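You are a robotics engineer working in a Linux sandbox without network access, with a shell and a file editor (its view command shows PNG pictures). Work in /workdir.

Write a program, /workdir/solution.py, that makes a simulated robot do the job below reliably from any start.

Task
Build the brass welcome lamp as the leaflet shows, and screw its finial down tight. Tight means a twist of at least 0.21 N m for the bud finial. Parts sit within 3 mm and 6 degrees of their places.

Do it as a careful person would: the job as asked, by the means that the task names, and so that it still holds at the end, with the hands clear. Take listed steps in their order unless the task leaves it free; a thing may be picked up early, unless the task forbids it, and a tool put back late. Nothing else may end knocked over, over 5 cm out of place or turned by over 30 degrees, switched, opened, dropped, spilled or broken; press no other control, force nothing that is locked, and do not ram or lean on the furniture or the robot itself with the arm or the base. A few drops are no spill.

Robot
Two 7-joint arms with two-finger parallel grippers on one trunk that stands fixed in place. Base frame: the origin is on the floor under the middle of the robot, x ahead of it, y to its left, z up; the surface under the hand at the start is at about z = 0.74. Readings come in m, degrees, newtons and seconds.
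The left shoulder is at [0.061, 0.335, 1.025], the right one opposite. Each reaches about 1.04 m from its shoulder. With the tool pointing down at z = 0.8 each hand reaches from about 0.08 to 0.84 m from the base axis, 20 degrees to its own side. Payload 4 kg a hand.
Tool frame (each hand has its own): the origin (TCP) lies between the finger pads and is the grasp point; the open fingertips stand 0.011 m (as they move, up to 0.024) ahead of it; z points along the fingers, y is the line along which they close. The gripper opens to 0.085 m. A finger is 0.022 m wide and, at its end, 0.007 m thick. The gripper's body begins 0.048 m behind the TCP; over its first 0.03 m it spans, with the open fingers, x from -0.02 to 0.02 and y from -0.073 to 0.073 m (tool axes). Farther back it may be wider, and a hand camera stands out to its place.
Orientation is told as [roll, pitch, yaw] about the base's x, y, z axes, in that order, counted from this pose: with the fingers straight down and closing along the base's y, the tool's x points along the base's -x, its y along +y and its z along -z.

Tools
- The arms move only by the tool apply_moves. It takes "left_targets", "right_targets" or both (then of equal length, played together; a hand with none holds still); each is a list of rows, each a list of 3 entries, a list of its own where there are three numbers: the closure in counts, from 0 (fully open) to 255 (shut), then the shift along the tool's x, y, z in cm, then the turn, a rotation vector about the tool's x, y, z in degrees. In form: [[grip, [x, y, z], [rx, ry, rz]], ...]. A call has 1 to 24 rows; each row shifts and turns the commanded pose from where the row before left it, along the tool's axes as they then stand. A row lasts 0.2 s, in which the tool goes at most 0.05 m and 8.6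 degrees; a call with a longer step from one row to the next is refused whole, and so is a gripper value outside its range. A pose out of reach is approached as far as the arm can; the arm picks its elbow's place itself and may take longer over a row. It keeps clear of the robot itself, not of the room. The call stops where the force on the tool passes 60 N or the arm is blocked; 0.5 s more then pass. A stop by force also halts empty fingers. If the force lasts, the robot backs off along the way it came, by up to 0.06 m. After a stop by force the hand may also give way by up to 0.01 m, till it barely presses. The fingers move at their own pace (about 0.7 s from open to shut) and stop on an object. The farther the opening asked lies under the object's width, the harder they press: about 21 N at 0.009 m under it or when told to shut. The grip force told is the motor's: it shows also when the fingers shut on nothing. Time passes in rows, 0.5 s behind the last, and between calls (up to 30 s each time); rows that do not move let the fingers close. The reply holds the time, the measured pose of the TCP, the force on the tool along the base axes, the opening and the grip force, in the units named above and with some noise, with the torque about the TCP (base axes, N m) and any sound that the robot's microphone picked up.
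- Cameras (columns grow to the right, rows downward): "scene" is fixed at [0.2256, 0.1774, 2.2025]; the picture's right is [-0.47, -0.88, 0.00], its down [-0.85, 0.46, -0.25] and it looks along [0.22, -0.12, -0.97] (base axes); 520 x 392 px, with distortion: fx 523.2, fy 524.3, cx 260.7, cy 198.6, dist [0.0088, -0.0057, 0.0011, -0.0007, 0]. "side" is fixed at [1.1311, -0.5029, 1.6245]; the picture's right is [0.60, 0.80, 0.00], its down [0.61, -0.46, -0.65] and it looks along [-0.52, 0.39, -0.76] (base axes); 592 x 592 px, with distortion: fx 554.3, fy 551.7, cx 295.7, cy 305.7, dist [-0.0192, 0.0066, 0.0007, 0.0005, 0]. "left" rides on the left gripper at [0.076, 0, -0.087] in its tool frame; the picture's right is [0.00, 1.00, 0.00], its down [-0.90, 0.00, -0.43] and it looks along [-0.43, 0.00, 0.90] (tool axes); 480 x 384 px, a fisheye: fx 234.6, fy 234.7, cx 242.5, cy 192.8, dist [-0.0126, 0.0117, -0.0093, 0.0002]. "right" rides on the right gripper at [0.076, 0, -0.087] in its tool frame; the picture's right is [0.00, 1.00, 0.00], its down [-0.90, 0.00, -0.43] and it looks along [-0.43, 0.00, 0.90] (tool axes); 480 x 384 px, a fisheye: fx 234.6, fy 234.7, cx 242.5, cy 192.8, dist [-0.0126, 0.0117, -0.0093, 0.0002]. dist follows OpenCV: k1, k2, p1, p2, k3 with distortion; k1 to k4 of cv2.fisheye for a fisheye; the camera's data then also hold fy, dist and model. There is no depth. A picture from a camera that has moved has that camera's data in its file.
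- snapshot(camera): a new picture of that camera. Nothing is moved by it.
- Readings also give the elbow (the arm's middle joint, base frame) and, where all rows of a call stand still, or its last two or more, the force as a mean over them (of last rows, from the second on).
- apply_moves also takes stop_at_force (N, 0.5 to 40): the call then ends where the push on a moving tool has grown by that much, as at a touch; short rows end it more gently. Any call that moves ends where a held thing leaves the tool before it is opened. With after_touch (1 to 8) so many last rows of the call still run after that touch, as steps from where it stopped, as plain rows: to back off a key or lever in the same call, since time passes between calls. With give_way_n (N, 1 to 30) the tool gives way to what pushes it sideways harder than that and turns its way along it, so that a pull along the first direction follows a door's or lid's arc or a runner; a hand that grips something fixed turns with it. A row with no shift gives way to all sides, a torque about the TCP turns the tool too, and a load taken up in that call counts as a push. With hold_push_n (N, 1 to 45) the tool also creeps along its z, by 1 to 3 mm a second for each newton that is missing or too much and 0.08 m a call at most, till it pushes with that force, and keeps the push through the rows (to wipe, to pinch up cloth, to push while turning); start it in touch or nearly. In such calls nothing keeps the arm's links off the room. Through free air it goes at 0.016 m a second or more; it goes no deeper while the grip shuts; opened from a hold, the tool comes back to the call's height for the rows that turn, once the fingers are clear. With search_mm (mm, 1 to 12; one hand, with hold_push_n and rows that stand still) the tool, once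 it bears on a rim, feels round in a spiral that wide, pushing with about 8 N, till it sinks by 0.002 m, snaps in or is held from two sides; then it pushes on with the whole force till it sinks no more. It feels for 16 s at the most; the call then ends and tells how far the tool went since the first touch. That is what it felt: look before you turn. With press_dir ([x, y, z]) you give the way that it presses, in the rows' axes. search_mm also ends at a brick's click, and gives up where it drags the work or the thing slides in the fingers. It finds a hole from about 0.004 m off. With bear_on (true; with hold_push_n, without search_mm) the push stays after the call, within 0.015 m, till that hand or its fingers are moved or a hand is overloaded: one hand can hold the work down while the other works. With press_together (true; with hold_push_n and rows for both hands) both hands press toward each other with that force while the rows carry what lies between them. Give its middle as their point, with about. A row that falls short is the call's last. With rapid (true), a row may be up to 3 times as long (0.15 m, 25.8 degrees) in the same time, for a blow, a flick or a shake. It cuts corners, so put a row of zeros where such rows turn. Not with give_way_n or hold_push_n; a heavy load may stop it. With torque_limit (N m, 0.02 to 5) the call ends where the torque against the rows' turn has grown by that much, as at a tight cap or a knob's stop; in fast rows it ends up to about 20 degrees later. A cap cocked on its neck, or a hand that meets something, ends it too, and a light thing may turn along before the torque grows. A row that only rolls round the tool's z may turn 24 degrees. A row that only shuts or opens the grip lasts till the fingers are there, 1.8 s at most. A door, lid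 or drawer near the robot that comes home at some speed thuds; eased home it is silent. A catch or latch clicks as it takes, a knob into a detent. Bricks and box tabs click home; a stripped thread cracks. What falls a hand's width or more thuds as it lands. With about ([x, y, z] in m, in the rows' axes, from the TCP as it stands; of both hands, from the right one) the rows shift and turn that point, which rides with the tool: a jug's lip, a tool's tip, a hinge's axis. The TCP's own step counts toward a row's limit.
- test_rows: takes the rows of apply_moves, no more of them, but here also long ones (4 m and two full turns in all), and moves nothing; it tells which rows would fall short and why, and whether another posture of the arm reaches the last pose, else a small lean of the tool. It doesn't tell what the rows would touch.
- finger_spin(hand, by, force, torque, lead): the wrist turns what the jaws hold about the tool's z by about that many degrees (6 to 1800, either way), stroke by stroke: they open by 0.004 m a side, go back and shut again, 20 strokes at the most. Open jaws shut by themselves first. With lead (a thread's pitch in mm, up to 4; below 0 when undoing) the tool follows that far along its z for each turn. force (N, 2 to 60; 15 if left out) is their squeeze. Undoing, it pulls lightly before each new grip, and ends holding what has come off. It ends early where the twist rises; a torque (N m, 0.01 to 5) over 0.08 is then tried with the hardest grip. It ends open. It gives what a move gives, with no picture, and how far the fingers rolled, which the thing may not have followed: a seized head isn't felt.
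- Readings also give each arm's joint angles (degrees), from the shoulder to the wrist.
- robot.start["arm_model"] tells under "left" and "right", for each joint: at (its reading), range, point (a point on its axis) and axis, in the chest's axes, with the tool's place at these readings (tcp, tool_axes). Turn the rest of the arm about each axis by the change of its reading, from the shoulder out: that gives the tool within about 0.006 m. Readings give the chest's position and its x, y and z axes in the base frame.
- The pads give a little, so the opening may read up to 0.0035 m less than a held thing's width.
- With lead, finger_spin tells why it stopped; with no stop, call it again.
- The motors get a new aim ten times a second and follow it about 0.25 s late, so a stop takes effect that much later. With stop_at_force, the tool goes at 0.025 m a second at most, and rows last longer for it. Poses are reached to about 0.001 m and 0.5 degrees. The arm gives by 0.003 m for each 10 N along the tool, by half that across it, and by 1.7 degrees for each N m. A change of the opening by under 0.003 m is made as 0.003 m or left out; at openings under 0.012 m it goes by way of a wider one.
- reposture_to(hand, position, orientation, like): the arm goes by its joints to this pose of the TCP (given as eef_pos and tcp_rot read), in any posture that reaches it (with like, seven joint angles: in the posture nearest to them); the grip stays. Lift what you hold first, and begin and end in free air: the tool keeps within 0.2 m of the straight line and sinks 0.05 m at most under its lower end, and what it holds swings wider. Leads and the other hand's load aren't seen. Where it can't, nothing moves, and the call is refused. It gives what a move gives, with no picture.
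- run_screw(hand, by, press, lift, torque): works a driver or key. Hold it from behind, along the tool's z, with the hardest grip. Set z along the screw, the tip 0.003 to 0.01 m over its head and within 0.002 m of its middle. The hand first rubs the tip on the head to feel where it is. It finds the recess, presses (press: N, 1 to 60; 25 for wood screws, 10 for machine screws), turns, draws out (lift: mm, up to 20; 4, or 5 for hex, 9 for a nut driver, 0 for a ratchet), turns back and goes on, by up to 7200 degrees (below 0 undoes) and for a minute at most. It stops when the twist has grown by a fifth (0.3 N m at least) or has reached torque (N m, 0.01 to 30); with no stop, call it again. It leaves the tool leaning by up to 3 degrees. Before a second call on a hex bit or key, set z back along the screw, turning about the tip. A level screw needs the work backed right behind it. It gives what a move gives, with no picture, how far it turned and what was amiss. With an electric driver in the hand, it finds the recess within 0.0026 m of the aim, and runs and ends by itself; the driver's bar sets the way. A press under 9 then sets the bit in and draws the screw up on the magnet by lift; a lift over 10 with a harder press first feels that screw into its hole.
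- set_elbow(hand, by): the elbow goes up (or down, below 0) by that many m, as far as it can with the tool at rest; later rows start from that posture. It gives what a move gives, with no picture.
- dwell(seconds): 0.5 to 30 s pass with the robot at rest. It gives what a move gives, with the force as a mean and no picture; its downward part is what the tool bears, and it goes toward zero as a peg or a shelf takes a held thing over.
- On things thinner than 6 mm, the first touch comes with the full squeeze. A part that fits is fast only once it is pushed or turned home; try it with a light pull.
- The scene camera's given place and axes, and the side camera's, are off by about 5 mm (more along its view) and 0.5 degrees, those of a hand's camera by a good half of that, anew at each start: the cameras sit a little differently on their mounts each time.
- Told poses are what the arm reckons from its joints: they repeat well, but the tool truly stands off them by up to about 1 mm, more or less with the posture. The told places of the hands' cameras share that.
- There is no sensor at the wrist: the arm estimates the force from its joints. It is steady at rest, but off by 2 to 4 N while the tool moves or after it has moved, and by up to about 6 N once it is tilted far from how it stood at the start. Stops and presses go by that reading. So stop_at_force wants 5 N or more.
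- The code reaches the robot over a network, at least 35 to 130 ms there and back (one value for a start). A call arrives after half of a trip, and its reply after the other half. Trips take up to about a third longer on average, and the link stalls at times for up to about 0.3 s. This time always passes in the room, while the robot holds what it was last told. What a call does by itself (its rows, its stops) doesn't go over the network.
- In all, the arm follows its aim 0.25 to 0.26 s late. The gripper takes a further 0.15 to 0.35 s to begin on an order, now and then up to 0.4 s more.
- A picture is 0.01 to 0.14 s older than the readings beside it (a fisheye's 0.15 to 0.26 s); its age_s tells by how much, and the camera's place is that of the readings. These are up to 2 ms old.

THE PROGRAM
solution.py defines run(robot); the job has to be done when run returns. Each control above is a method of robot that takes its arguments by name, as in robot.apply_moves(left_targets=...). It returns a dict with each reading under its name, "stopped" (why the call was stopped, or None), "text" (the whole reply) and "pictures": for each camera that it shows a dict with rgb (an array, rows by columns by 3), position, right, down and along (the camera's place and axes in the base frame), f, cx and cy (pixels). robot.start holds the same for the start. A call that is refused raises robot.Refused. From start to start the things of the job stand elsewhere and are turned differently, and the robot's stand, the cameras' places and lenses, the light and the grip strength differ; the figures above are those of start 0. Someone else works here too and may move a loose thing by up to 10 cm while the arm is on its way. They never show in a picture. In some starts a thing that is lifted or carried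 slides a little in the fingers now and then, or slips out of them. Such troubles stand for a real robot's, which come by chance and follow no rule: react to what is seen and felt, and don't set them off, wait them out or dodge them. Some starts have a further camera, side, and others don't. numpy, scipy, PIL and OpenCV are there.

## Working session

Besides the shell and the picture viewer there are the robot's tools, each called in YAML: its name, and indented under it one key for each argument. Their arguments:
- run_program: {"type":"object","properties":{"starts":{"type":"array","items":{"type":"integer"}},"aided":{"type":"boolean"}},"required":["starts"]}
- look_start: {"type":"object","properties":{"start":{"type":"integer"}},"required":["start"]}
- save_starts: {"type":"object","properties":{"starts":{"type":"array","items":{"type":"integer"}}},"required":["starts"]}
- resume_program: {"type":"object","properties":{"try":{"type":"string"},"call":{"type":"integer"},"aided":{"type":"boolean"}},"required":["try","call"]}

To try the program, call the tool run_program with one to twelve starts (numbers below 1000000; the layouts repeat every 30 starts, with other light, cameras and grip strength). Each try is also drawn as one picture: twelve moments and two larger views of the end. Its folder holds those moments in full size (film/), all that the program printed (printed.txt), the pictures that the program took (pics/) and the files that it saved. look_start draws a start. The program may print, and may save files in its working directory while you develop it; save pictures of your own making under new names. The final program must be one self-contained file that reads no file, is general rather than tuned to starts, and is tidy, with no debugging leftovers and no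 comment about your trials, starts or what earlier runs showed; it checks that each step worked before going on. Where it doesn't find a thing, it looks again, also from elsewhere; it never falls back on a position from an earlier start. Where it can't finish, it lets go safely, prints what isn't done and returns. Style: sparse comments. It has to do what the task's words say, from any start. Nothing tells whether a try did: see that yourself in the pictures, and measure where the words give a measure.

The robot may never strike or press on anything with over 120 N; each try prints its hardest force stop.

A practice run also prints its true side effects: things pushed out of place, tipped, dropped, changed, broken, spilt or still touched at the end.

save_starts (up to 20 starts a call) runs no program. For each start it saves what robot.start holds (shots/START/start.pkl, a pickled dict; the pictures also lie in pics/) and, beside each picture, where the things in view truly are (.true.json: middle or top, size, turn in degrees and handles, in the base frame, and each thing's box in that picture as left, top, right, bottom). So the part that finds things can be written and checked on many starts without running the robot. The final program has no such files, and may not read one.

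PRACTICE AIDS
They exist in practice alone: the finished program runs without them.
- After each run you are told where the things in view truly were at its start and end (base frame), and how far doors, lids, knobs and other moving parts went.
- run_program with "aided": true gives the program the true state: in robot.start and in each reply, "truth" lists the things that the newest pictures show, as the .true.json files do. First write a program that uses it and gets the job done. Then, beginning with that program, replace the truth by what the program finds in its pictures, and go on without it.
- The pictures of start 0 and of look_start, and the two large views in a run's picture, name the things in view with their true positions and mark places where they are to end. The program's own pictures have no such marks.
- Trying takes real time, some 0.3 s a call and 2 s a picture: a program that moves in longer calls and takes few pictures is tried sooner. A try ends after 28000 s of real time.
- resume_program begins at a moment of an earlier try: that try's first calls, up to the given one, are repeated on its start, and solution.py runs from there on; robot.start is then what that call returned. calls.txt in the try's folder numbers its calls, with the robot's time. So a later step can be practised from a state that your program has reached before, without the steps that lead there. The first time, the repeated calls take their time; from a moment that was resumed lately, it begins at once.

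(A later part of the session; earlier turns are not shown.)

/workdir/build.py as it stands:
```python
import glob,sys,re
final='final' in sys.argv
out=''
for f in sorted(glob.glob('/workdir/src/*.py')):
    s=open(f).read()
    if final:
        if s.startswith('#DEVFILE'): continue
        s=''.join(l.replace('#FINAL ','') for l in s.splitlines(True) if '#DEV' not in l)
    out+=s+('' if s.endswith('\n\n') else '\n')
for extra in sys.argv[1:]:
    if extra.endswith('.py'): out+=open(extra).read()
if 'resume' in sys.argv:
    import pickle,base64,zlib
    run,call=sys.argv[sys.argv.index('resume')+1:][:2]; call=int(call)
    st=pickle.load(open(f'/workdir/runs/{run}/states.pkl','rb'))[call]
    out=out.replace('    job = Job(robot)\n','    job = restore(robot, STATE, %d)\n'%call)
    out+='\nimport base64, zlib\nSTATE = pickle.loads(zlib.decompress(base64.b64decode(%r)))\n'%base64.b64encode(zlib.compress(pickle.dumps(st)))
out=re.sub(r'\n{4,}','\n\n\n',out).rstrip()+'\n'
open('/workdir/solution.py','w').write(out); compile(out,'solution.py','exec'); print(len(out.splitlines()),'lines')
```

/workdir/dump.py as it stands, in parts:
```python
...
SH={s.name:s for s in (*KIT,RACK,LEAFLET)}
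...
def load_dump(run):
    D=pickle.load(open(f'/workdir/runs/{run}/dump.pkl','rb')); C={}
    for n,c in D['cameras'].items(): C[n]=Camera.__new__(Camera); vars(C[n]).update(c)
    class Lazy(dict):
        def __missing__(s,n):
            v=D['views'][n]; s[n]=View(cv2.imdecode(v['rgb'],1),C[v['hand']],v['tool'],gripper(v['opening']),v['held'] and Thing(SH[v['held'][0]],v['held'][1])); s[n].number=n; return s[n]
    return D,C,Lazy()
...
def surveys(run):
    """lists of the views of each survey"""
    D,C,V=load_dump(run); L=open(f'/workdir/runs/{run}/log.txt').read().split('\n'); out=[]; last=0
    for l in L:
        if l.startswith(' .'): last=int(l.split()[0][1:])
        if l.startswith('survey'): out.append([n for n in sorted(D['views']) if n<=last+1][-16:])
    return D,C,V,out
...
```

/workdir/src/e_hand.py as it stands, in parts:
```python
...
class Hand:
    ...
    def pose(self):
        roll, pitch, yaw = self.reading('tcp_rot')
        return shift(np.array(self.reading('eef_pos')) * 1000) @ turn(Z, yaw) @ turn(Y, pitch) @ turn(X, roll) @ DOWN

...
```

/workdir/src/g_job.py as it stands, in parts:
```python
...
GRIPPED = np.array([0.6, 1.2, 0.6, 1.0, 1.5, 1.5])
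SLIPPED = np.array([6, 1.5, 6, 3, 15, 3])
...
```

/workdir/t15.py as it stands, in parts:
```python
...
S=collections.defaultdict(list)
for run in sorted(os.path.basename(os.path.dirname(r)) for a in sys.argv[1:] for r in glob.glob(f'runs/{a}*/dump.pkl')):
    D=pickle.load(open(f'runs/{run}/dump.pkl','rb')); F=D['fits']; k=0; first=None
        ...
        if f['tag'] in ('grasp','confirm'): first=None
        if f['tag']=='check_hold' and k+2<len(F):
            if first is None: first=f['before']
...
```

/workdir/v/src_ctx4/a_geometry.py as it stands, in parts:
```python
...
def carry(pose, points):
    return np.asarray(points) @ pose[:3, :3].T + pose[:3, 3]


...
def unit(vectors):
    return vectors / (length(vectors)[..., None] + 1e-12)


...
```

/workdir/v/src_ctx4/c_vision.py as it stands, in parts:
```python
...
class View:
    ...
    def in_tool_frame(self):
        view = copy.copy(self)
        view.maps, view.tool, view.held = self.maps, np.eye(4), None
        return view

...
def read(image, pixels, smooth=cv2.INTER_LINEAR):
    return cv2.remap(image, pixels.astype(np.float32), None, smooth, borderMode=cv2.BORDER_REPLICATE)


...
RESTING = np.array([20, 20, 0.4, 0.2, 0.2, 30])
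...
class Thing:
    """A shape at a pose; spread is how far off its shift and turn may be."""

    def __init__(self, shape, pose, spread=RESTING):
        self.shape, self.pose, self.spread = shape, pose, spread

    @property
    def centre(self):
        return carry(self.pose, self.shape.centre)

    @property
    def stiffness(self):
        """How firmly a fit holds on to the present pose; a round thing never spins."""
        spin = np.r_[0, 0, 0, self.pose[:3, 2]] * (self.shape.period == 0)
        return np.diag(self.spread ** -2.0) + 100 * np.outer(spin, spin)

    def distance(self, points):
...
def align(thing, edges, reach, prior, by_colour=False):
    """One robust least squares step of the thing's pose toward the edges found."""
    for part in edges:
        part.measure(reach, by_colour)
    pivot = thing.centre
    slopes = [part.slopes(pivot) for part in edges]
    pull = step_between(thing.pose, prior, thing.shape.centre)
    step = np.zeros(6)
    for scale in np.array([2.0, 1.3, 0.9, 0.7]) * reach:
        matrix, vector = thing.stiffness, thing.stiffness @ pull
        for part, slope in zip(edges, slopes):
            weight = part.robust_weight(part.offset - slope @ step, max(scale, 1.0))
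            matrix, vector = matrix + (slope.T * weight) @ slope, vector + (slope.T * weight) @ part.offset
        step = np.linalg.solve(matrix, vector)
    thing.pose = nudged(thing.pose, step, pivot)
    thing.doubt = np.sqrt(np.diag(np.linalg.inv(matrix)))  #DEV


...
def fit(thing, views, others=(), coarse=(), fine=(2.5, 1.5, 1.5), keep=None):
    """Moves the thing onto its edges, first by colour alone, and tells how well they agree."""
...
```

```bash
cd /workdir && python3 - <<'EOF'
def rep(old,new):
    global s
    assert s.count(old)==1,(s.count(old),old)
    s=s.replace(old,new)
p='src/c_vision.py'; s=open(p).read()
rep('''    """A shape at a pose; spread is how far off its shift and turn may be."""

    def __init__(self, shape, pose, spread=RESTING):
        self.shape, self.pose, self.spread = shape, pose, spread
''','''    """A shape at a pose; spread is how far off its shift and turn may be, firm a way along which it is known."""

    def __init__(self, shape, pose, spread=RESTING, firm=np.zeros(3)):
        self.shape, self.pose, self.spread, self.firm = shape, pose, spread, firm
''')
rep('''        return np.diag(self.spread ** -2.0) + 100 * np.outer(spin, spin)
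''','''        return np.diag(self.spread ** -2.0) + block_diag(np.outer(self.firm, self.firm), 100 * np.outer(spin, spin))
''')
rep("        spin = np.r_[0, 0, 0, self.pose[:3, 2]] * (self.shape.period == 0)","        spin = self.pose[:3, 2] * (self.shape.period == 0)")
rep('''    step = np.zeros(6)
    for scale in np.array([2.0, 1.3, 0.9, 0.7]) * reach:
        matrix, vector = thing.stiffness, thing.stiffness @ pull
''','''    step, stiffness = np.zeros(6), thing.stiffness
    for scale in np.array([2.0, 1.3, 0.9, 0.7]) * reach:
        matrix, vector = stiffness, stiffness @ pull
''')
open(p,'w').write(s)
EOF
cat > t16.py <<'EOF'
from dump import *
import collections,re
np.set_printoptions(precision=1)
vec=lambda s:np.array([float(x) for x in s[s.index('[')+1:s.index(']')].split()])
S=collections.defaultdict(list)
def hold(shape,pose,views,tool,k):
    views=[v.in_tool_frame() for v in views]
    ray=unit(carry(pose,shape.centre)-views[0].camera.pose[:3,3]); level=unit(np.cross(Y,tool[2,:3]))
    held=Thing(shape,pose,GRIPPED,ray*k); slid=Thing(shape,pose,SLIPPED,level*1.0)
    a=fit(slid,views,coarse=(9,6,4,3)); b=fit(held,views)
    if a-b>0.1: held.pose=slid.pose
    fit(held,views); return held.pose,a-b
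for run in sorted(os.path.basename(os.path.dirname(r)) for a in sys.argv[1:] for r in glob.glob(f'runs/{a}*/dump.pkl')):
    D,C,V=load_dump(run); F=D['fits']; hs=[]; pecks=[]
    for l in open(f'runs/{run}/log.txt'):
        if l.startswith('ADD'): hs=[]; seat=None; pecks=[]
        elif l.startswith('fit') and 'check_hold' in l: hs.append(int(l.split()[1]))
        elif l.startswith('peck'): pecks.append([float(x) for x in l.split()[1:3]])
        elif l.startswith('seated') and seat is None: seat=vec(l)[2]
        elif l.startswith('PLACED') and len(hs)==6 and seat is not None:
            shape=SH[F[hs[0]]['shape']]; anchor=F[hs[0]]['before']; old=F[hs[-1]]['pose']; tool=V[F[hs[-1]]['views'][-1]].tool
            row=[]
            for k in (2,4,10):
                p=anchor; gains=[]
                for h in (hs[0],hs[3]):
                    vs=[V[n] for n in F[h]['views']]; p,g=hold(shape,p,vs,vs[-1].tool,k); gains.append(g)
                row.append(p)
            d=[tool[:3,:3]@(old[:3,3]-p[:3,3]) for p in [old,anchor]+row]
            ahead=unit(tool[:3,0]*[1,1,0])
            S[shape.name].append([seat-x[2] for x in d])
            if len(pecks)>1 or max(gains)>0.1 or abs(d[-1]@ahead)>0.8: print(run,hs[-1],shape.name,'gains',np.round(gains,2).tolist(),'pecks',len(pecks),pecks[-1],'new aim would be %.1f'%(d[-1]@ahead),'anchor %.1f'%(d[1]@ahead))
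            V.clear()
for n,v in S.items(): v=np.array(v); print(n,len(v),'mean',v.mean(0),'sd',v.std(0).round(2).tolist())
EOF
python3 t16.py 020 025
```

```text
020_start2 66 arm gains [0.0, -0.0] pecks 1 [0.0, 0.0] new aim would be 1.3 anchor 0.9
020_start2 77 arm gains [0.44, -0.01] pecks 3 [-1.0, 0.0] new aim would be -0.2 anchor -2.2
020_start2 88 arm gains [0.06, -0.01] pecks 1 [0.0, 0.0] new aim would be 1.0 anchor 0.4
020_start2 99 arm gains [0.0, -0.0] pecks 3 [-1.0, 0.0] new aim would be 0.0 anchor -0.1
020_start3 118 arm gains [-0.01, -0.03] pecks 3 [-1.0, 0.0] new aim would be -0.0 anchor -0.2
020_start3 129 arm gains [0.03, -0.23] pecks 2 [1.0, 0.0] new aim would be 2.0 anchor 2.0
020_start3 140 arm gains [0.01, -0.01] pecks 3 [-1.0, 0.0] new aim would be -0.0 anchor -0.3
020_start3 162 arm gains [0.02, -0.27] pecks 3 [-1.0, 0.0] new aim would be 1.3 anchor 1.4
020_start4 76 arm gains [0.04, 0.02] pecks 1 [0.0, 0.0] new aim would be -1.3 anchor -1.2
020_start4 87 arm gains [0.04, 0.21] pecks 1 [0.0, 0.0] new aim would be -0.6 anchor 0.1
020_start5 49 ball sleeve gains [0.0, 0.03] pecks 1 [0.0, 0.0] new aim would be -1.3 anchor -1.2
020_start5 71 arm gains [0.03, 0.02] pecks 3 [-1.0, 0.0] new aim would be -0.6 anchor -0.5
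020_start5 82 arm gains [0.0, 0.02] pecks 3 [-1.0, 0.0] new aim would be -0.1 anchor 0.0
020_start5 93 arm gains [0.02, -0.23] pecks 1 [0.0, 0.0] new aim would be 2.0 anchor 2.0
020_start5 104 arm gains [0.01, -0.1] pecks 1 [0.0, 0.0] new aim would be 1.4 anchor 1.4
020_start5 115 arm gains [0.05, 0.02] pecks 1 [0.0, 0.0] new aim would be -1.1 anchor -1.4
020_start5 254 oil cup gains [0.0, 0.01] pecks 1 [0.0, 0.0] new aim would be -1.8 anchor -2.2
020_start6 32 bell sleeve gains [0.04, -0.16] pecks 1 [0.0, 0.0] new aim would be -1.1 anchor -1.5
025_start0 67 arm gains [0.02, -0.0] pecks 2 [-1.1, 0.0] new aim would be -0.2 anchor -0.4
025_start0 111 arm gains [0.05, 0.02] pecks 2 [-1.1, 0.0] new aim would be -1.0 anchor -0.9
025_start10 32 large dish gains [0.26, 0.01] pecks 1 [-0.2, 0.0] new aim would be 0.0 anchor -0.1
025_start10 54 hub gains [-0.15, -0.13] pecks 3 [0.8, 0.0] new aim would be 0.8 anchor 0.8
025_start10 76 arm gains [0.03, 0.03] pecks 1 [-0.2, 0.0] new aim would be 2.2 anchor 2.2
025_start10 87 arm gains [0.0, -0.0] pecks 2 [-1.1, 0.0] new aim would be -0.2 anchor -0.3
025_start10 118 arm gains [0.02, 0.06] pecks 1 [-0.2, 0.0] new aim would be 2.4 anchor 2.2
025_start7 9 bell sleeve gains [0.08, 0.05] pecks 1 [-0.2, 0.0] new aim would be 1.7 anchor 1.3
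025_start7 64 arm gains [0.06, 0.05] pecks 2 [-1.1, 0.0] new aim would be 0.1 anchor -0.1
025_start7 86 arm gains [0.01, 0.02] pecks 2 [-1.1, 0.0] new aim would be 0.3 anchor -0.3
025_start7 128 hub cap gains [-0.08, -0.18] pecks 3 [0.8, 0.0] new aim would be 0.3 anchor 0.2
025_start7 184 oil cup gains [0.03, 0.04] pecks 1 [-0.2, 0.0] new aim would be 1.5 anchor 1.0
025_start7 195 oil cup gains [0.07, 0.04] pecks 1 [-0.2, 0.0] new aim would be 1.5 anchor 0.5
025_start7 206 oil cup gains [0.07, 0.03] pecks 1 [-0.2, 0.0] new aim would be 1.3 anchor 0.5
025_start7 228 oil cup gains [0.05, 0.06] pecks 1 [-0.2, 0.0] new aim would be 1.0 anchor 1.0
025_start7 239 oil cup gains [-0.0, 0.07] pecks 1 [-0.2, 0.0] new aim would be -2.5 anchor -2.7
bell sleeve 8 mean [1.2 1.  1.1 1.1 1.1] sd [0.91, 0.91, 0.85, 0.83, 0.83]
large dish 8 mean [0.9 0.6 1.  1.  1. ] sd [0.32, 0.28, 0.31, 0.29, 0.27]
ball sleeve 8 mean [0.2 0.5 0.6 0.6 0.6] sd [0.82, 0.7, 0.66, 0.65, 0.64]
hub 8 mean [0.5 0.5 0.4 0.4 0.4] sd [0.12, 0.19, 0.11, 0.1, 0.09]
arm 40 mean [-0.3 -0.4 -0.4 -0.5 -0.5] sd [0.8, 0.7, 0.63, 0.67, 0.7]
hub cap 6 mean [1.8 1.5 1.7 1.7 1.7] sd [0.16, 0.28, 0.17, 0.18, 0.18]
spool sleeve 6 mean [0.5 0.  0.1 0.  0. ] sd [1.16, 0.32, 0.33, 0.32, 0.32]
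small dish 6 mean [-1.7 -0.9 -1.4 -1.1 -0.9] sd [0.33, 0.34, 0.28, 0.29, 0.32]
oil cup 34 mean [-0.6 -1.  -0.8 -0.9 -0.9] sd [0.54, 0.55, 0.48, 0.53, 0.53]
```

```bash
cd /workdir && python3 build.py && wc -l src/* solution.py && ls
```

```text
1982 lines
   102 src/a_geometry.py
   175 src/b_shapes.py
   299 src/c_vision.py
   255 src/d_survey.py
   280 src/e_hand.py
   145 src/f_plan.py
   673 src/g_job.py
    50 src/z_devlog.py
  1982 solution.py
  3961 total
base.py
build.py
dev.py
devfit.py
dump.py
ex1.py
ex2.py
ex3.py
ex4.py
fake.py
geo.py
leaf.py
mont.py
ortho.py
pics
rect.py
rep.py
runs
shapefit.py
shots
solution.py
src
st.py
start0
t1.py
t10.py
t11.py
t12.py
t13.py
t14.py
t15.py
t16.py
t2.py
t3.py
t4.py
t5.py
t6.py
t7.py
t8.py
t9.py
truth.py
v
xbase.py
```

```bash
cd /workdir && cat src/g_job.py
```

```text
# ---------------------------------------------------------------- the lamp

Seat = collections.namedtuple('Seat', 'base poses entry keep')
STEPS = [BELL, LARGE_DISH, BALL, HUB, *[ARM] * 6, CAP, SPOOL, SMALL_DISH, FINIAL, *[CUP] * 6]
STACK = [shape for shape in STEPS if shape not in (ARM, CUP)]
LEVEL = dict(zip(STACK, FOOT_DECK + np.cumsum([0] + [shape.high[2] for shape in STACK])))
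IN_SLOT = shift(SLOT_AT, 0, HUB_DECK - TENON_DEPTH)
ON_PAD = shift(PEG_AT, 0, PAD_TOP)
PECKS = [(-0.2, 0), (-1.1, 0), (0.8, 0), (0, 1), (0, -1), (-2, 0), (1.8, 0), (-1.2, 1), (-1.2, -1), (1, 1), (1, -1)]
REACH = 625.0
SURVEY_LEVEL = 1045.0
TRIES = 20
TIGHT = 0.21

UPRIGHT = np.array([20, 20, 0.3, 0.01, 0.01, 30])
SEATED = np.array([2, 2, 1, 1.5, 1.5, 5])
GRIPPED = np.array([0.6, 1.2, 0.6, 1.0, 1.5, 1.5])
SLIPPED = np.array([6, 1.5, 6, 3, 15, 3])
IN_AIR = np.array([3, 3, 3, 2, 2, 2])


def lamp_before(foot, shape):
    """The lamp that stands in the way when that shape's turn comes, with arms wherever they might be."""
    steps = STEPS[:len(STEPS) - STEPS[::-1].index(shape) - 1]
    things = [foot] + [Thing(step, above(foot.pose, LEVEL[step])) for step in STACK if step in steps]
    for spin in SPINS[::2]:
        arm = above(foot.pose, LEVEL[HUB]) @ spin @ IN_SLOT
        things += [Thing(step, pose) for step, pose in ((ARM, arm), (CUP, arm @ ON_PAD)) if step in steps]
    return things


def gap_to_lane(points, start, end):
    way = end - start
    share = np.clip((points - start) @ way / (way @ way + 1e-9), 0, 1)
    return length(points - start - share[..., None] * way)


def outline_of(thing):
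    return carry(thing.pose, thing.shape.skin)[:, :2]


def has_moved(thing, pose, distance, angle):
    step = step_between(pose, thing.pose, thing.shape.centre)
    return length(step[:3]) > distance or length(step[3:]) > angle


def sits_well(part, goal):
    error = np.abs(step_between(goal, part.pose, part.shape.centre))
    return error[2] < 2.2 and length(error[3:5]) < 4 and (error[5] < 3.5 or part.shape is not SMALL_DISH)


class Job:
    def __init__(self, robot):
        self.robot = robot
        self.hands = [Hand(robot, 'left'), Hand(robot, 'right')]
        self.furniture, self.loose, self.lamp = [], [], []
        self.table = self.site = self.pending = None
        self.surveys, self.boldness = 0, 0.0
        self.unsure, self.prepared, self.tight = True, False, False

    def things(self, *but):
        return [thing for thing in self.furniture + self.loose + self.lamp if thing not in but]

    def on_lamp(self, shape):
        return [thing for thing in self.lamp if thing.shape is shape]

    def other(self, hand):
        return self.hands[hand is self.hands[0]]

    # ------------------------------------------------------------ getting about

    def surroundings(self, hand):
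        return Obstacles(self.things() + [self.other(hand).as_thing()])

    def travel(self, hand, goal):
        poses = route(hand, goal, self.surroundings(hand))
        if poses is None:
            raise Setback(f'no free way for the {hand.name} hand')
        hand.follow(poses)

    def park(self, hand):
        if length(hand.pose[:3, 3] - hand.home[:3, 3]) > 15:
            self.travel(hand, hand.home)
            hand.straighten()

    def wake(self):
        for hand in self.hands:
            hand.send(between(hand.pose, above(hand.pose, max(1090 - hand.pose[2, 3], 0))))
        for hand in sorted(self.hands, key=lambda hand: -hand.pose[1, 3] * hand.side):
            hand.send(between(hand.pose, shift(hand.home[:3, 3] - hand.pose[:3, 3]) @ hand.pose))
            hand.straighten()

    def look_around(self, hand, offsets, targets=None):
        """Pictures from places beside the hand's own, as far as they are free, drawn back till the targets show."""
        start, obstacles, views = hand.pose, self.surroundings(hand), []
        margin = min(obstacles.clearance(hand, start, hand.opening, hand.held) - 1, 6)
        aside = unit(start[:3, 1] * [1, 1, 0])
        for offset in offsets:
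            places = [shift(aside * offset * share + np.cross(aside, Z) * back) @ start
                      for share in (1.0, 0.5, 0.0) for back in range(0, 80, 12)]
            if targets is not None:
                places.sort(key=lambda place: -hand.view(None, place).sees(targets, 4.0).sum())
            ways = (between(hand.pose, place, 12.0) for place in places)
            hand.follow(next((poses for poses in ways if obstacles.allow(hand, poses, margin)), [hand.pose]))
            views.append(hand.look())
        return views

    # ------------------------------------------------------------ knowing where things are

    def survey(self):
        views, self.surveys = [], self.surveys + 1
        stagger = (0, 35, -35)[(self.surveys - 1) % 3]
        for hand in self.hands:
            self.park(self.other(hand))
            hand.set_opening(FULL_OPENING)
            lanes = np.array([530, 380, 230, 80]) + stagger
            for x, yaw, ys in ((480, 90, lanes), (600, 270, lanes[::-1])):
                for y in ys:
                    self.travel(hand, shift(x, y * hand.side, SURVEY_LEVEL) @ turn(Z, yaw * hand.side) @ DOWN)
                    views.append(hand.look())
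        first = self.table is None
        if first:
            for hand in self.hands:
                hand.camera.balance([view.rgb for view in views if view.camera is hand.camera])
            calibrate(views, [], (14, 10, 6, 3, 2, 1.5))
        *self.table, self.furniture = find_furniture(views)
        if len(self.lamp) == 1 and not self.pending:
            self.lamp = []
        if self.lamp:
            self.find_lamp(views)
        wanted = {shape: count - len(self.on_lamp(shape)) for shape, count in KIT.items()}
        parts = find_parts(views, *self.table, self.furniture, {s: n for s, n in wanted.items() if n}, self.lamp)
        if self.pending and sum(part.shape is self.pending.shape for part in parts) < wanted[self.pending.shape]:
            if fit(self.pending, best_views(self.pending, views, 6), self.lamp) > 0.3:
                self.lamp.append(self.pending)
                wanted[self.pending.shape] -= 1
                self.pending = None
        else:
            self.pending = None
        if first:
            calibrate(views, [part for part in parts if part.score > 0.6], (2.5, 1.5, 1.5))
        self.lamp += [Thing(FOOT, shift(*part.pose[:2, 3], TABLE), UPRIGHT) for part in parts if part.shape is FOOT]
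        self.loose = [part for part in parts if part.shape is not FOOT]
        note('survey', [(p.shape.name, *p.centre.round().astype(int).tolist(), round(p.score, 2).item(), round(tilt_of(p.pose @ DOWN))) for p in parts], [step_between(h.camera.told, h.camera.pose, np.zeros(3)) for h in self.hands], self.table, [(f.shape.name, f.pose[:2, 3], round(heading(f.pose[:3, 0]))) for f in self.furniture])  #DEV
        if len(parts) < sum(wanted.values()) and (self.surveys % 3 or not self.lamp):
            raise Setback('not all parts were seen')

    def widest(self):
        return (self.on_lamp(LARGE_DISH) or self.lamp)[0]

    def shift_lamp(self, way):
        for thing in self.lamp + [self.pending] * bool(self.pending):
            thing.pose = shift(way[0], way[1], 0) @ thing.pose

    def find_lamp(self, views):
        """Looks for the half built lamp all round the place where it stood."""
        widest = self.widest()
        near = best_views(widest, views, 5)
        ways = sorted(lattice((-110, -110, 0), (110, 110, 0), 12.0)[::2], key=length)
        trials = []
        for way in [np.zeros(3), *ways]:
            trial = Thing(widest.shape, shift(way) @ widest.pose, UPRIGHT)
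            trials.append((fit(trial, near, coarse=(6, 3), fine=()), trial))
            if trials[-1][0] > 0.5:
                break
        self.shift_lamp(max(trials, key=lambda entry: entry[0])[1].centre - widest.centre)

    def measure(self, thing, views, least, others=None, **options):
        """Fits the thing to the views; where they don't show it, it isn't where it was."""
        before = thing.pose
        others = self.things() if others is None else others
        others = [other for other in others if length(other.centre - thing.centre) < other.shape.radius + 150]
        score = fit(thing, views, others, **options)
        note_fit(sys._getframe(1).f_code.co_name, thing, views, others, score, before)  #DEV
        if score < least:
            thing.pose = before
            raise Setback(f'the {thing.shape.name} is not where it was expected')
        return score

    def confirm(self, part, views, others, **options):
        """Measures a loose part, which the newest picture must still show."""
        self.measure(part, views, 0.3, others, **options)
        if agreement([Edges(part, views[-1], others)], 0.8) < 0.27:
            raise Setback(f'the {part.shape.name} has moved')

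    def check_hold(self, hand, views):
        """Finds how the part sits in the fingers, also if it has slid."""
        views, held = [view.in_tool_frame() for view in views], hand.held
        slid = Thing(held.shape, held.pose, SLIPPED)
        gain = self.measure(slid, views, 0, [], coarse=(9, 6, 4, 3)) - self.measure(held, views, 0, [])
        if gain > 0.03:
            held.pose = slid.pose
        self.measure(held, views, 0.3, [])

    # ------------------------------------------------------------ taking and leaving

    def taking(self, part, slack=0.0):
        return Passage(self.things(part), [part], HOVER, 3.0 - self.boldness, slack)

    def leaving(self, seat, *but, slack=0.0):
        if seat.base is None:
            return Passage(self.things(*but), [], HOVER, 5.0, slack)
        return Passage(self.things(*but, *self.lamp), self.lamp, seat.entry + 14, 5.0, slack)

    def goals(self, seat):
        """The poses that a part may take in the seat, straight under those at which it enters."""
        base = np.eye(4) if seat.base is None else seat.base.pose
        return [above(base @ pose @ shift(seat.entry * Z), -seat.entry) for pose in seat.poses]

    def grasp(self, plan):
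        """Shuts the hand on the part; False if the plan turns out not to suit the way the part lies."""
        hand, part, grip, way = plan
        other = self.other(hand)
        others = self.things() + [other.as_thing()] * bool(other.held)
        if not other.held:
            self.park(other)
        self.travel(hand, shift(way * HOVER) @ part.pose @ grip.pose)
        hand.set_opening(grip.opening)
        views = self.look_around(hand, (20, -20))
        self.confirm(part, views, others, coarse=(8, 5, 3, 3))
        tool = part.pose @ grip.pose
        if self.taking(part, 0.8).tightness(hand, tool, way, grip.width, grip.opening) == math.inf:
            return False
        hand.settle(shift(way * HOVER) @ tool, 1.0)
        hand.grip, hand.way_out = grip, hand.pose
        if hand.feel(shift(way * 7) @ tool, 8, 5.0) or hand.feel(shift(way * 1.5) @ tool, 6, 1.5):
            raise Setback(f'the fingers met something on the way to the {part.shape.name}')
        self.confirm(part, views + [hand.look()], others)
        hand.settle(part.pose @ grip.pose, 0.7)
        hand.set_opening(grip.width - 12)
        if not -5 < hand.opening - grip.width < 2.5:
            raise Setback(f'the fingers did not shut on the {part.shape.name}')
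        return True

    def pick(self, plan):
        hand, part, grip, way = plan
        if not self.grasp(plan):
            return False
        self.loose.remove(part)
        hand.held = Thing(part.shape, inverse(hand.pose) @ part.pose, GRIPPED)
        hand.back_out()
        self.check_hold(hand, [hand.look()])
        return True

    def pose_in(self, seat, hand):
        """The number of the seat's pose that suits the way the part is held, or None."""
        leaving = self.leaving(seat, slack=2.0)
        tools = [goal @ inverse(hand.held.pose) for goal in self.goals(seat)]
        return cheapest((abs(heading(hand.pose[:3, 1] @ tool[:3, 1::-1])) / 400, number,
                         [(leaving, hand, tool, Z, *hand.grip[1:3])]) for number, tool in enumerate(tools))[1]

    def bring(self, hand, seat):
        """Carries the held part over the seat, and tells which of the seat's poses it is to take."""
        number = self.pose_in(seat, hand)
        if number is None:
            raise Setback(f'the {hand.held.shape.name} cannot be set down as it is held')
        self.travel(hand, above(self.goals(seat)[number] @ inverse(hand.held.pose), self.leaving(seat).distance))
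        return number

    def put_down(self, hand, seat):
        part = Thing(hand.held.shape, self.goals(seat)[self.bring(hand, seat)])
        self.check_hold(hand, [hand.look()])
        tool = part.pose @ inverse(hand.held.pose)
        hand.move(above(tool, HOVER))
        hand.way_out = hand.pose
        if hand.feel(above(tool, 5), 8, 5.0):
            raise Setback('the place is not free')
        hand.feel(above(tool, -1.5), 5, 1.0)
        hand.let_go()
        hand.back_out()
        self.loose.append(part)
        self.measure(part, [hand.look()], 0.3, coarse=(6, 4, 3))

    def get_rid(self, hand):
        """Sets the held part down in a roomy place: in a way that it rests, or else just as it is held."""
        part = Thing(hand.held.shape, hand.pose @ hand.held.pose)
        for seat in self.places(part):
            if self.pose_in(seat, hand) is not None:
                return self.put_down(hand, seat)
        raise Setback(f'there is no place for the {part.shape.name}')

    def lay_down(self, hand):
        """Lowers whatever the fingers hold till it touches the table, and lets go."""
        part = Thing(hand.held.shape, hand.pose @ hand.held.pose)
        for spot in self.spots(part):
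            poses = route(hand, shift(spot[:3, 3] + 110 * Z - part.centre) @ hand.pose, self.surroundings(hand))
            if poses:
                hand.follow(poses)
                hand.way_out = hand.pose
                hand.feel(above(hand.pose, -table_clearance(hand.pose, hand.opening)), 6, 4.0)
                hand.let_go()
                hand.back_out()
                return
        raise Setback(f'there is no way to set the {part.shape.name} down')

    def spots(self, part):
        """Roomy places on the table within easy reach, clear of the lamp and of the foot's way to its site."""
        low, high = self.table
        size = part.shape.radius
        places = lattice(low + size + 25, high - size - 25, 20.0)
        room = cKDTree(np.concatenate([outline_of(thing) for thing in self.things(part)])).query(places)[0] - size
        reach = np.min([length(places - hand.shoulder[:2]) for hand in self.hands], 0)
        cost = 3 * (1 - np.minimum(room, 70) / 70) + ((reach - 480) / 150) ** 4 + length(places - part.centre[:2]) / 500
        free = (room > 12) & (length(places - self.site) > 165 + size)
        free &= gap_to_lane(places, self.lamp[0].pose[:2, 3], self.site) > 85 + size
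< truncated lines 307-359 >
... self.can_add, self.can_take) for part in parts):
            return

        def gap(other):
            return min(length(other.centre - part.centre) for part in parts) - other.shape.radius

        def out_of_the_way(other):
            return gap(other) > 130 and self.can_take(other)

        neighbours = sorted((other for other in self.loose if other not in parts and gap(other) < 70), key=gap)
        if not any(self.set_aside(other, out_of_the_way) for other in neighbours):
            self.boldness = min(self.boldness + 1.5, 4.5)
            raise Setback(f'the {parts[0].shape.name} lies where neither hand can take it')

    def hand_over(self, part):
        """Stands up an arm that lies on its side: one hand lifts it by the tenon, the other takes it from there."""
        _, plan = cheapest(ways_to_take(self.hands, part, TENON_GRIPS, self.taking(part)))
        if plan is None:
            return False
        giver, taker = plan.hand, self.other(plan.hand)
        meeting = Passage(self.things(part), [], HOVER, 13.0)
        _, choice = cheapest(ways_to_meet(giver, plan.grip, taker, all_grips(ARM), meeting))
        note('HAND OVER', part.centre, giver.name, choice and (choice[0][:3, 3], choice[1]))  #DEV
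        if choice is None:
            return False
        pose, grip = choice
        if not self.pick(plan):
            return True
        self.travel(giver, pose @ plan.grip.pose)
        self.check_hold(giver, [giver.look()])
        part = Thing(ARM, giver.pose @ giver.held.pose, IN_AIR)
        if not self.grasp(Plan(taker, part, grip, -(part.pose @ grip.pose)[:3, 2])):
            raise Setback('the other hand cannot take the arm')
        taker.held, taker.way_out = Thing(ARM, inverse(taker.pose) @ part.pose, GRIPPED), None
        giver.way_out = giver.pose @ shift(-HOVER * Z)
        giver.let_go()
        giver.back_out()
        self.park(giver)
        self.check_hold(taker, [taker.look()])
        self.get_rid(taker)
        return True

    # ------------------------------------------------------------ making room

    def choose_site(self):
        """The place within both hands' reach to which the foot is most easily slid."""
        here = self.lamp[0].pose[:2, 3]
        fixed = [outline_of(thing) for thing in self.furniture]
        loose = [(outline_of(part), part.shape) for part in self.loose]
        least, best = math.inf, here
        for site in [here, *lattice((self.table[0][0] + 85, -180), (620, 180), 15.0)]:
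            reach = [length(site - hand.shoulder[:2]) for hand in self.hands]
            if max(reach) > REACH + 12 * (site is here) or min(reach) < 440:
                continue
            gaps = [min(gap_to_lane(points, here, site).min() - 78, length(points - site).min() - 95) for points in fixed]
            cost = length(site - here) / 150 + (site is not here) + max(-min(gaps, default=0), 0) * (0.05 if site is here else 1)
            for points, shape in loose:
                if site is not here and gap_to_lane(points, here, site).min() < 76:
                    cost += 1
                elif length(points - site).min() < (125 if shape in STEPS[4:] else 90):
                    cost += 0.6
            if cost < least:
                least, best = cost, site
        return best

    def site_foot(self):
        foot = self.lamp[0]
        here, self.site = foot.pose[:2, 3], self.choose_site()
        note('SITE', here, self.site)  #DEV
        if length(self.site - here) < 1:
            return True
        blocking = [part for part in self.loose if gap_to_lane(outline_of(part), here, self.site).min() < 76]
        if any(self.set_aside(part, self.can_take) for part in blocking):
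            return False
        way = shift(*(self.site - here), 0)
        around = Obstacles(self.things(foot))
        there = Passage(self.things(foot), [Thing(FOOT, way @ foot.pose)], HOVER, 5.0)
        options = [(cost, plan, passages + [(there, plan.hand, way @ foot.pose @ plan.grip.pose, plan.way, *plan.grip[1:3])])
                   for cost, plan, passages in ways_to_take(self.hands, foot, GRIPS[FOOT], self.taking(foot))
                   for tool in [foot.pose @ plan.grip.pose]
                   if plan.way is not Z and around.allow(plan.hand, between(tool, way @ tool), 4)]
        _, plan = cheapest(options)
        if plan is None:
            raise Setback('the foot cannot be slid')
        if self.grasp(plan):
            hand, start = plan.hand, plan.hand.pose
            hand.feel(shift(*(self.site - foot.pose[:2, 3]), 0) @ start, 35, 5.0)
            self.shift_lamp(hand.pose[:3, 3] - start[:3, 3])
            hand.way_out = shift(plan.way * HOVER) @ hand.pose
            hand.let_go()
            hand.back_out()
            self.measure(foot, self.look_around(hand, (20, -20)), 0.3, coarse=(10, 6, 4, 3))
        return False

    def make_room(self):
        """Moves away the parts that the growing lamp would shut in."""
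        return not any(not self.can_take(part) and self.set_aside(part, self.can_take) for part in list(self.loose))

    # ------------------------------------------------------------ assembling

    def free_seats(self, shape):
        foot = self.lamp[0]
        if shape is ARM:
            seats = [Seat(self.on_lamp(HUB)[0], [spin @ IN_SLOT], TENON_DEPTH, None) for spin in SPINS[::4]]
        elif shape is CUP:
            seats = [Seat(arm, [ON_PAD @ spin for spin in SPINS], ARM.high[2] - PAD_TOP, None) for arm in self.on_lamp(ARM)]
        else:
            spins = SPINS
            if shape is SMALL_DISH:
                spins = [turn(Z, heading(self.on_lamp(HUB)[0].pose[:3, 0])) @ spin for spin in SPINS[2::4]]
            seats = [Seat(foot, [above(spin, LEVEL[shape]) for spin in spins], ROD_TOP - LEVEL[shape],
                          lambda points: points[:, 2] > max(LEVEL[shape] + 2, 160))]
        return [seat for seat in seats
                if all(length(carry(seat.base.pose, seat.poses[0][:3, 3]) - part.pose[:3, 3]) > 12 for part in self.on_lamp(shape))]

    def best_plan(self, parts):
        """The cheapest way found to bring one of these like parts to a free seat: its cost, plan and seat."""
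        best = math.inf, None, None
        for seat, part in itertools.product(self.free_seats(parts[0].shape), parts):
            cost, plan = cheapest(ways_to_carry(self.hands, part, GRIPS[part.shape], self.taking(part), self.goals(seat),
                                                self.leaving(seat, part)))
            if cost < best[0]:
                best = cost, plan, seat
            if cost < 0.7:
                break
        return best

    def can_add(self, part):
        return self.best_plan([part])[0] < 3.5

    def aim(self, hand, seat):
        """Measures the seat and the held part in the same pictures."""
        mouth = carry(seat.base.pose @ seat.poses[0], [seat.entry * Z, max(seat.entry - 25, 0) * Z])
        views = self.look_around(hand, (45, -45, 0), mouth)
        widest = self.widest()
        trial = Thing(widest.shape, widest.pose, UPRIGHT)
        self.measure(trial, views, 0.15, self.things(widest), coarse=(8, 5, 3), fine=())
        if has_moved(trial, widest.pose, 2.0, 90):
            self.shift_lamp(trial.centre - widest.centre)
        before = seat.base.pose
        self.measure(seat.base, views, 0.25, keep=seat.keep, fine=(4, 2.5, 1.5, 1.5))
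        if seat.base.shape is HUB:
            for arm in self.on_lamp(ARM):
                arm.pose = seat.base.pose @ inverse(before) @ arm.pose
        self.check_hold(hand, views)

    def enter(self, hand, tool, entry, depth):
        """Starts the held part into its seat, trying places close by while it lands on the rim."""
        ahead = unit(hand.pose[:3, 0] * [1, 1, 0])
        for a, b in PECKS:
            line = shift(a * ahead + b * np.cross(Z, ahead)) @ tool
            hand.come_down(above(line, entry))
            hand.feel(above(hand.pose, -10.5), 5, 0.7)
            note('peck', a, b, 'off line', hand.pose[:3, 3] - above(line, entry)[:3, 3])  #DEV
            if hand.pose[2, 3] - tool[2, 3] < entry - depth:
                return line
            hand.move(above(hand.pose, 8), 3.0)
        raise Setback(f'the {hand.held.shape.name} does not go in')

    def press_home(self, hand, line):
        for _ in range(4):
            if hand.pose[2, 3] - line[2, 3] > 6:
                hand.feel(above(line, 4), 9, 5.0)
        for force in (6, 9, 12):
            hand.feel(above(line, -2.5), force, 0.7)
            note('seated', hand.pose[:3, 3] - line[:3, 3])  #DEV
            if hand.pose[2, 3] - line[2, 3] < 1.5:
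                break
        if hand.pose[2, 3] - line[2, 3] > 5:
            raise Setback(f'the {hand.held.shape.name} is stuck')

    def screw_down(self, hand, seated):
        """Turns the finial till the twist stops it, following it no lower than its seat."""
        hand.held = None
        for _ in range(8):
            if hand.spin(540, 1.2 * TIGHT):
                return
            hand.move(above(hand.pose, max(seated - hand.pose[2, 3], 0)))
        raise Setback('the finial turns without coming tight')

    def tighten(self):
        finial = self.on_lamp(FINIAL)[0]
        _, plan = cheapest(ways_to_take(self.hands, finial, GRIPS[FINIAL], self.taking(finial)))
        if plan is None or not self.grasp(plan):
            raise Setback('neither hand gets at the finial')
        hand = plan.hand
        self.screw_down(hand, hand.pose[2, 3] - (finial.pose[2, 3] - TABLE - LEVEL[FINIAL]))
        hand.spin(40, 2 * TIGHT)
        tight = hand.spin(20, 1.3 * TIGHT)
        views = self.withdraw(hand)
        self.measure(finial, views, 0.25)
        note('TIGHT', tight, finial.pose[2, 3] - TABLE - LEVEL[FINIAL])  #DEV
        self.tight = tight and finial.pose[2, 3] - TABLE - LEVEL[FINIAL] < 2.5

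    def withdraw(self, hand):
        """Lets go and rises from the lamp, with two looks at it."""
        hand.let_go()
        hand.way_out = above(hand.pose, hand.way_out[2, 3] - hand.pose[2, 3])
        hand.move(above(hand.pose, 40), 8.0)
        views = [hand.look()]
        hand.back_out()
        return views + [hand.look()]

    def reseat(self, hand, grip, part, goal):
        """Takes hold of a part that sits badly, and presses it into its place."""
        hand.grip, hand.way_out = grip, hand.pose
        hand.move(above(part.pose @ grip.pose, hand.pose[2, 3] - (part.pose @ grip.pose)[2, 3]))
        if not hand.feel(part.pose @ grip.pose, 6, 3.0):
            hand.set_opening(grip.width - 12)
            hand.held = Thing(part.shape, inverse(grip.pose), GRIPPED)
            hand.move(above(goal @ grip.pose, max(part.pose[2, 3] - goal[2, 3], 0) + 1.5), 2.0)
            self.press_home(hand, goal @ grip.pose)

    def add(self, shape):
        parts = [part for part in self.loose if part.shape is shape]
        if not parts:
            raise Setback(f'no {shape.name} is in sight')
        cost, plan, seat = self.best_plan(parts)
        if plan is None:
            return self.unblock(parts)
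        hand = plan.hand
        note('ADD', shape.name, plan.part.centre, hand.name, np.array(plan.grip[1:]), 'cost %.2f' % cost, 'way', plan.way)  #DEV
        if not self.pick(plan):
            return
        number = self.bring(hand, seat)
        self.aim(hand, seat)
        part = self.pending = Thing(shape, self.goals(seat)[number], SEATED)
        grip = plan.grip._replace(pose=inverse(hand.held.pose))
        tool = part.pose @ grip.pose
        hand.way_out = above(tool, max(seat.entry + 14, 60))
        if shape is FINIAL:
            self.enter(hand, tool, seat.entry, 2.5)
            self.screw_down(hand, tool[2, 3])
        else:
            self.press_home(hand, self.enter(hand, tool, seat.entry, 4.0))
        views = self.withdraw(hand)
        if shape is HUB:
            self.find_slots(part, views)
        goal = part.pose
        self.measure(part, views, 0.25, fine=(4, 2.5, 1.5, 1.5))
        note('PLACED', shape.name, step_between(goal, part.pose, shape.centre))  #DEV
        for _ in range(2):
            if shape is not FINIAL and not sits_well(part, goal):
                self.reseat(hand, grip, part, goal)
                self.measure(part, self.withdraw(hand), 0.25, fine=(4, 2.5, 1.5, 1.5))
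                note('RESEATED', shape.name, step_between(goal, part.pose, shape.centre))  #DEV
        self.lamp.append(part)
        self.pending, self.boldness = None, 0.0

    def find_slots(self, hub, views):
        trials = [Thing(HUB, hub.pose @ turn(Z, angle), SEATED) for angle in range(0, 60, 4)]
        hub.pose = max(trials, key=lambda trial: fit(trial, views, self.things(hub), fine=(2.5, 1.5))).pose

    # ------------------------------------------------------------ the whole job

    def free_hands(self):
        """Backs both hands out of where they are, and sets down what they hold."""
        for hand in sorted(self.hands, key=lambda hand: bool(hand.held)):
            if hand.grip and not hand.held:
                hand.let_go()
            hand.back_out()
            if not hand.held and self.other(hand).held:
                self.park(hand)
        for hand in self.hands:
            try:
                if hand.held:
                    self.check_hold(hand, [hand.look()])
                    self.get_rid(hand)
            except Setback:
                hand.back_out()
                if hand.held:
                    self.lay_down(hand)

    def advance(self):
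        """Does the next thing that the job needs."""
        if self.unsure:
            self.free_hands()
            self.survey()
            self.unsure = False
        elif len(self.lamp) == 1 and not self.prepared:
            self.prepared = self.site_foot() and self.make_room()
        elif self.on_lamp(FINIAL) and not self.tight:
            self.tighten()
        else:
            self.add(STEPS[len(self.lamp) - 1])

    def build(self):
        if self.table is None: self.wake()  #DEV
        #FINAL self.wake()
        tries = 0
        while len(self.lamp) <= len(STEPS):
            built = len(self.lamp)
            note_state(self, 'survey' if self.unsure else STEPS[len(self.lamp) - 1].name)  #DEV
            try:
                self.advance()
            except Setback as trouble:
                note('SETBACK', trouble)  #DEV
                self.unsure, self.prepared = True, False
                CALLS[1] += 1  #DEV
                if CALLS[1] > MAX_SETBACKS: raise SystemExit  #DEV
            tries = 0 if len(self.lamp) > built else tries + 1
            if tries > TRIES:
                raise Setback('too many tries')
        for hand in self.hands:
            self.park(hand)


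def run(robot):
    job = Job(robot)
    try:
        job.build()
    except (Setback, SystemExit) as trouble:
        print('Not done:', trouble, len(job.lamp))
    finally:  #DEV
        note_save(job)  #DEV
```

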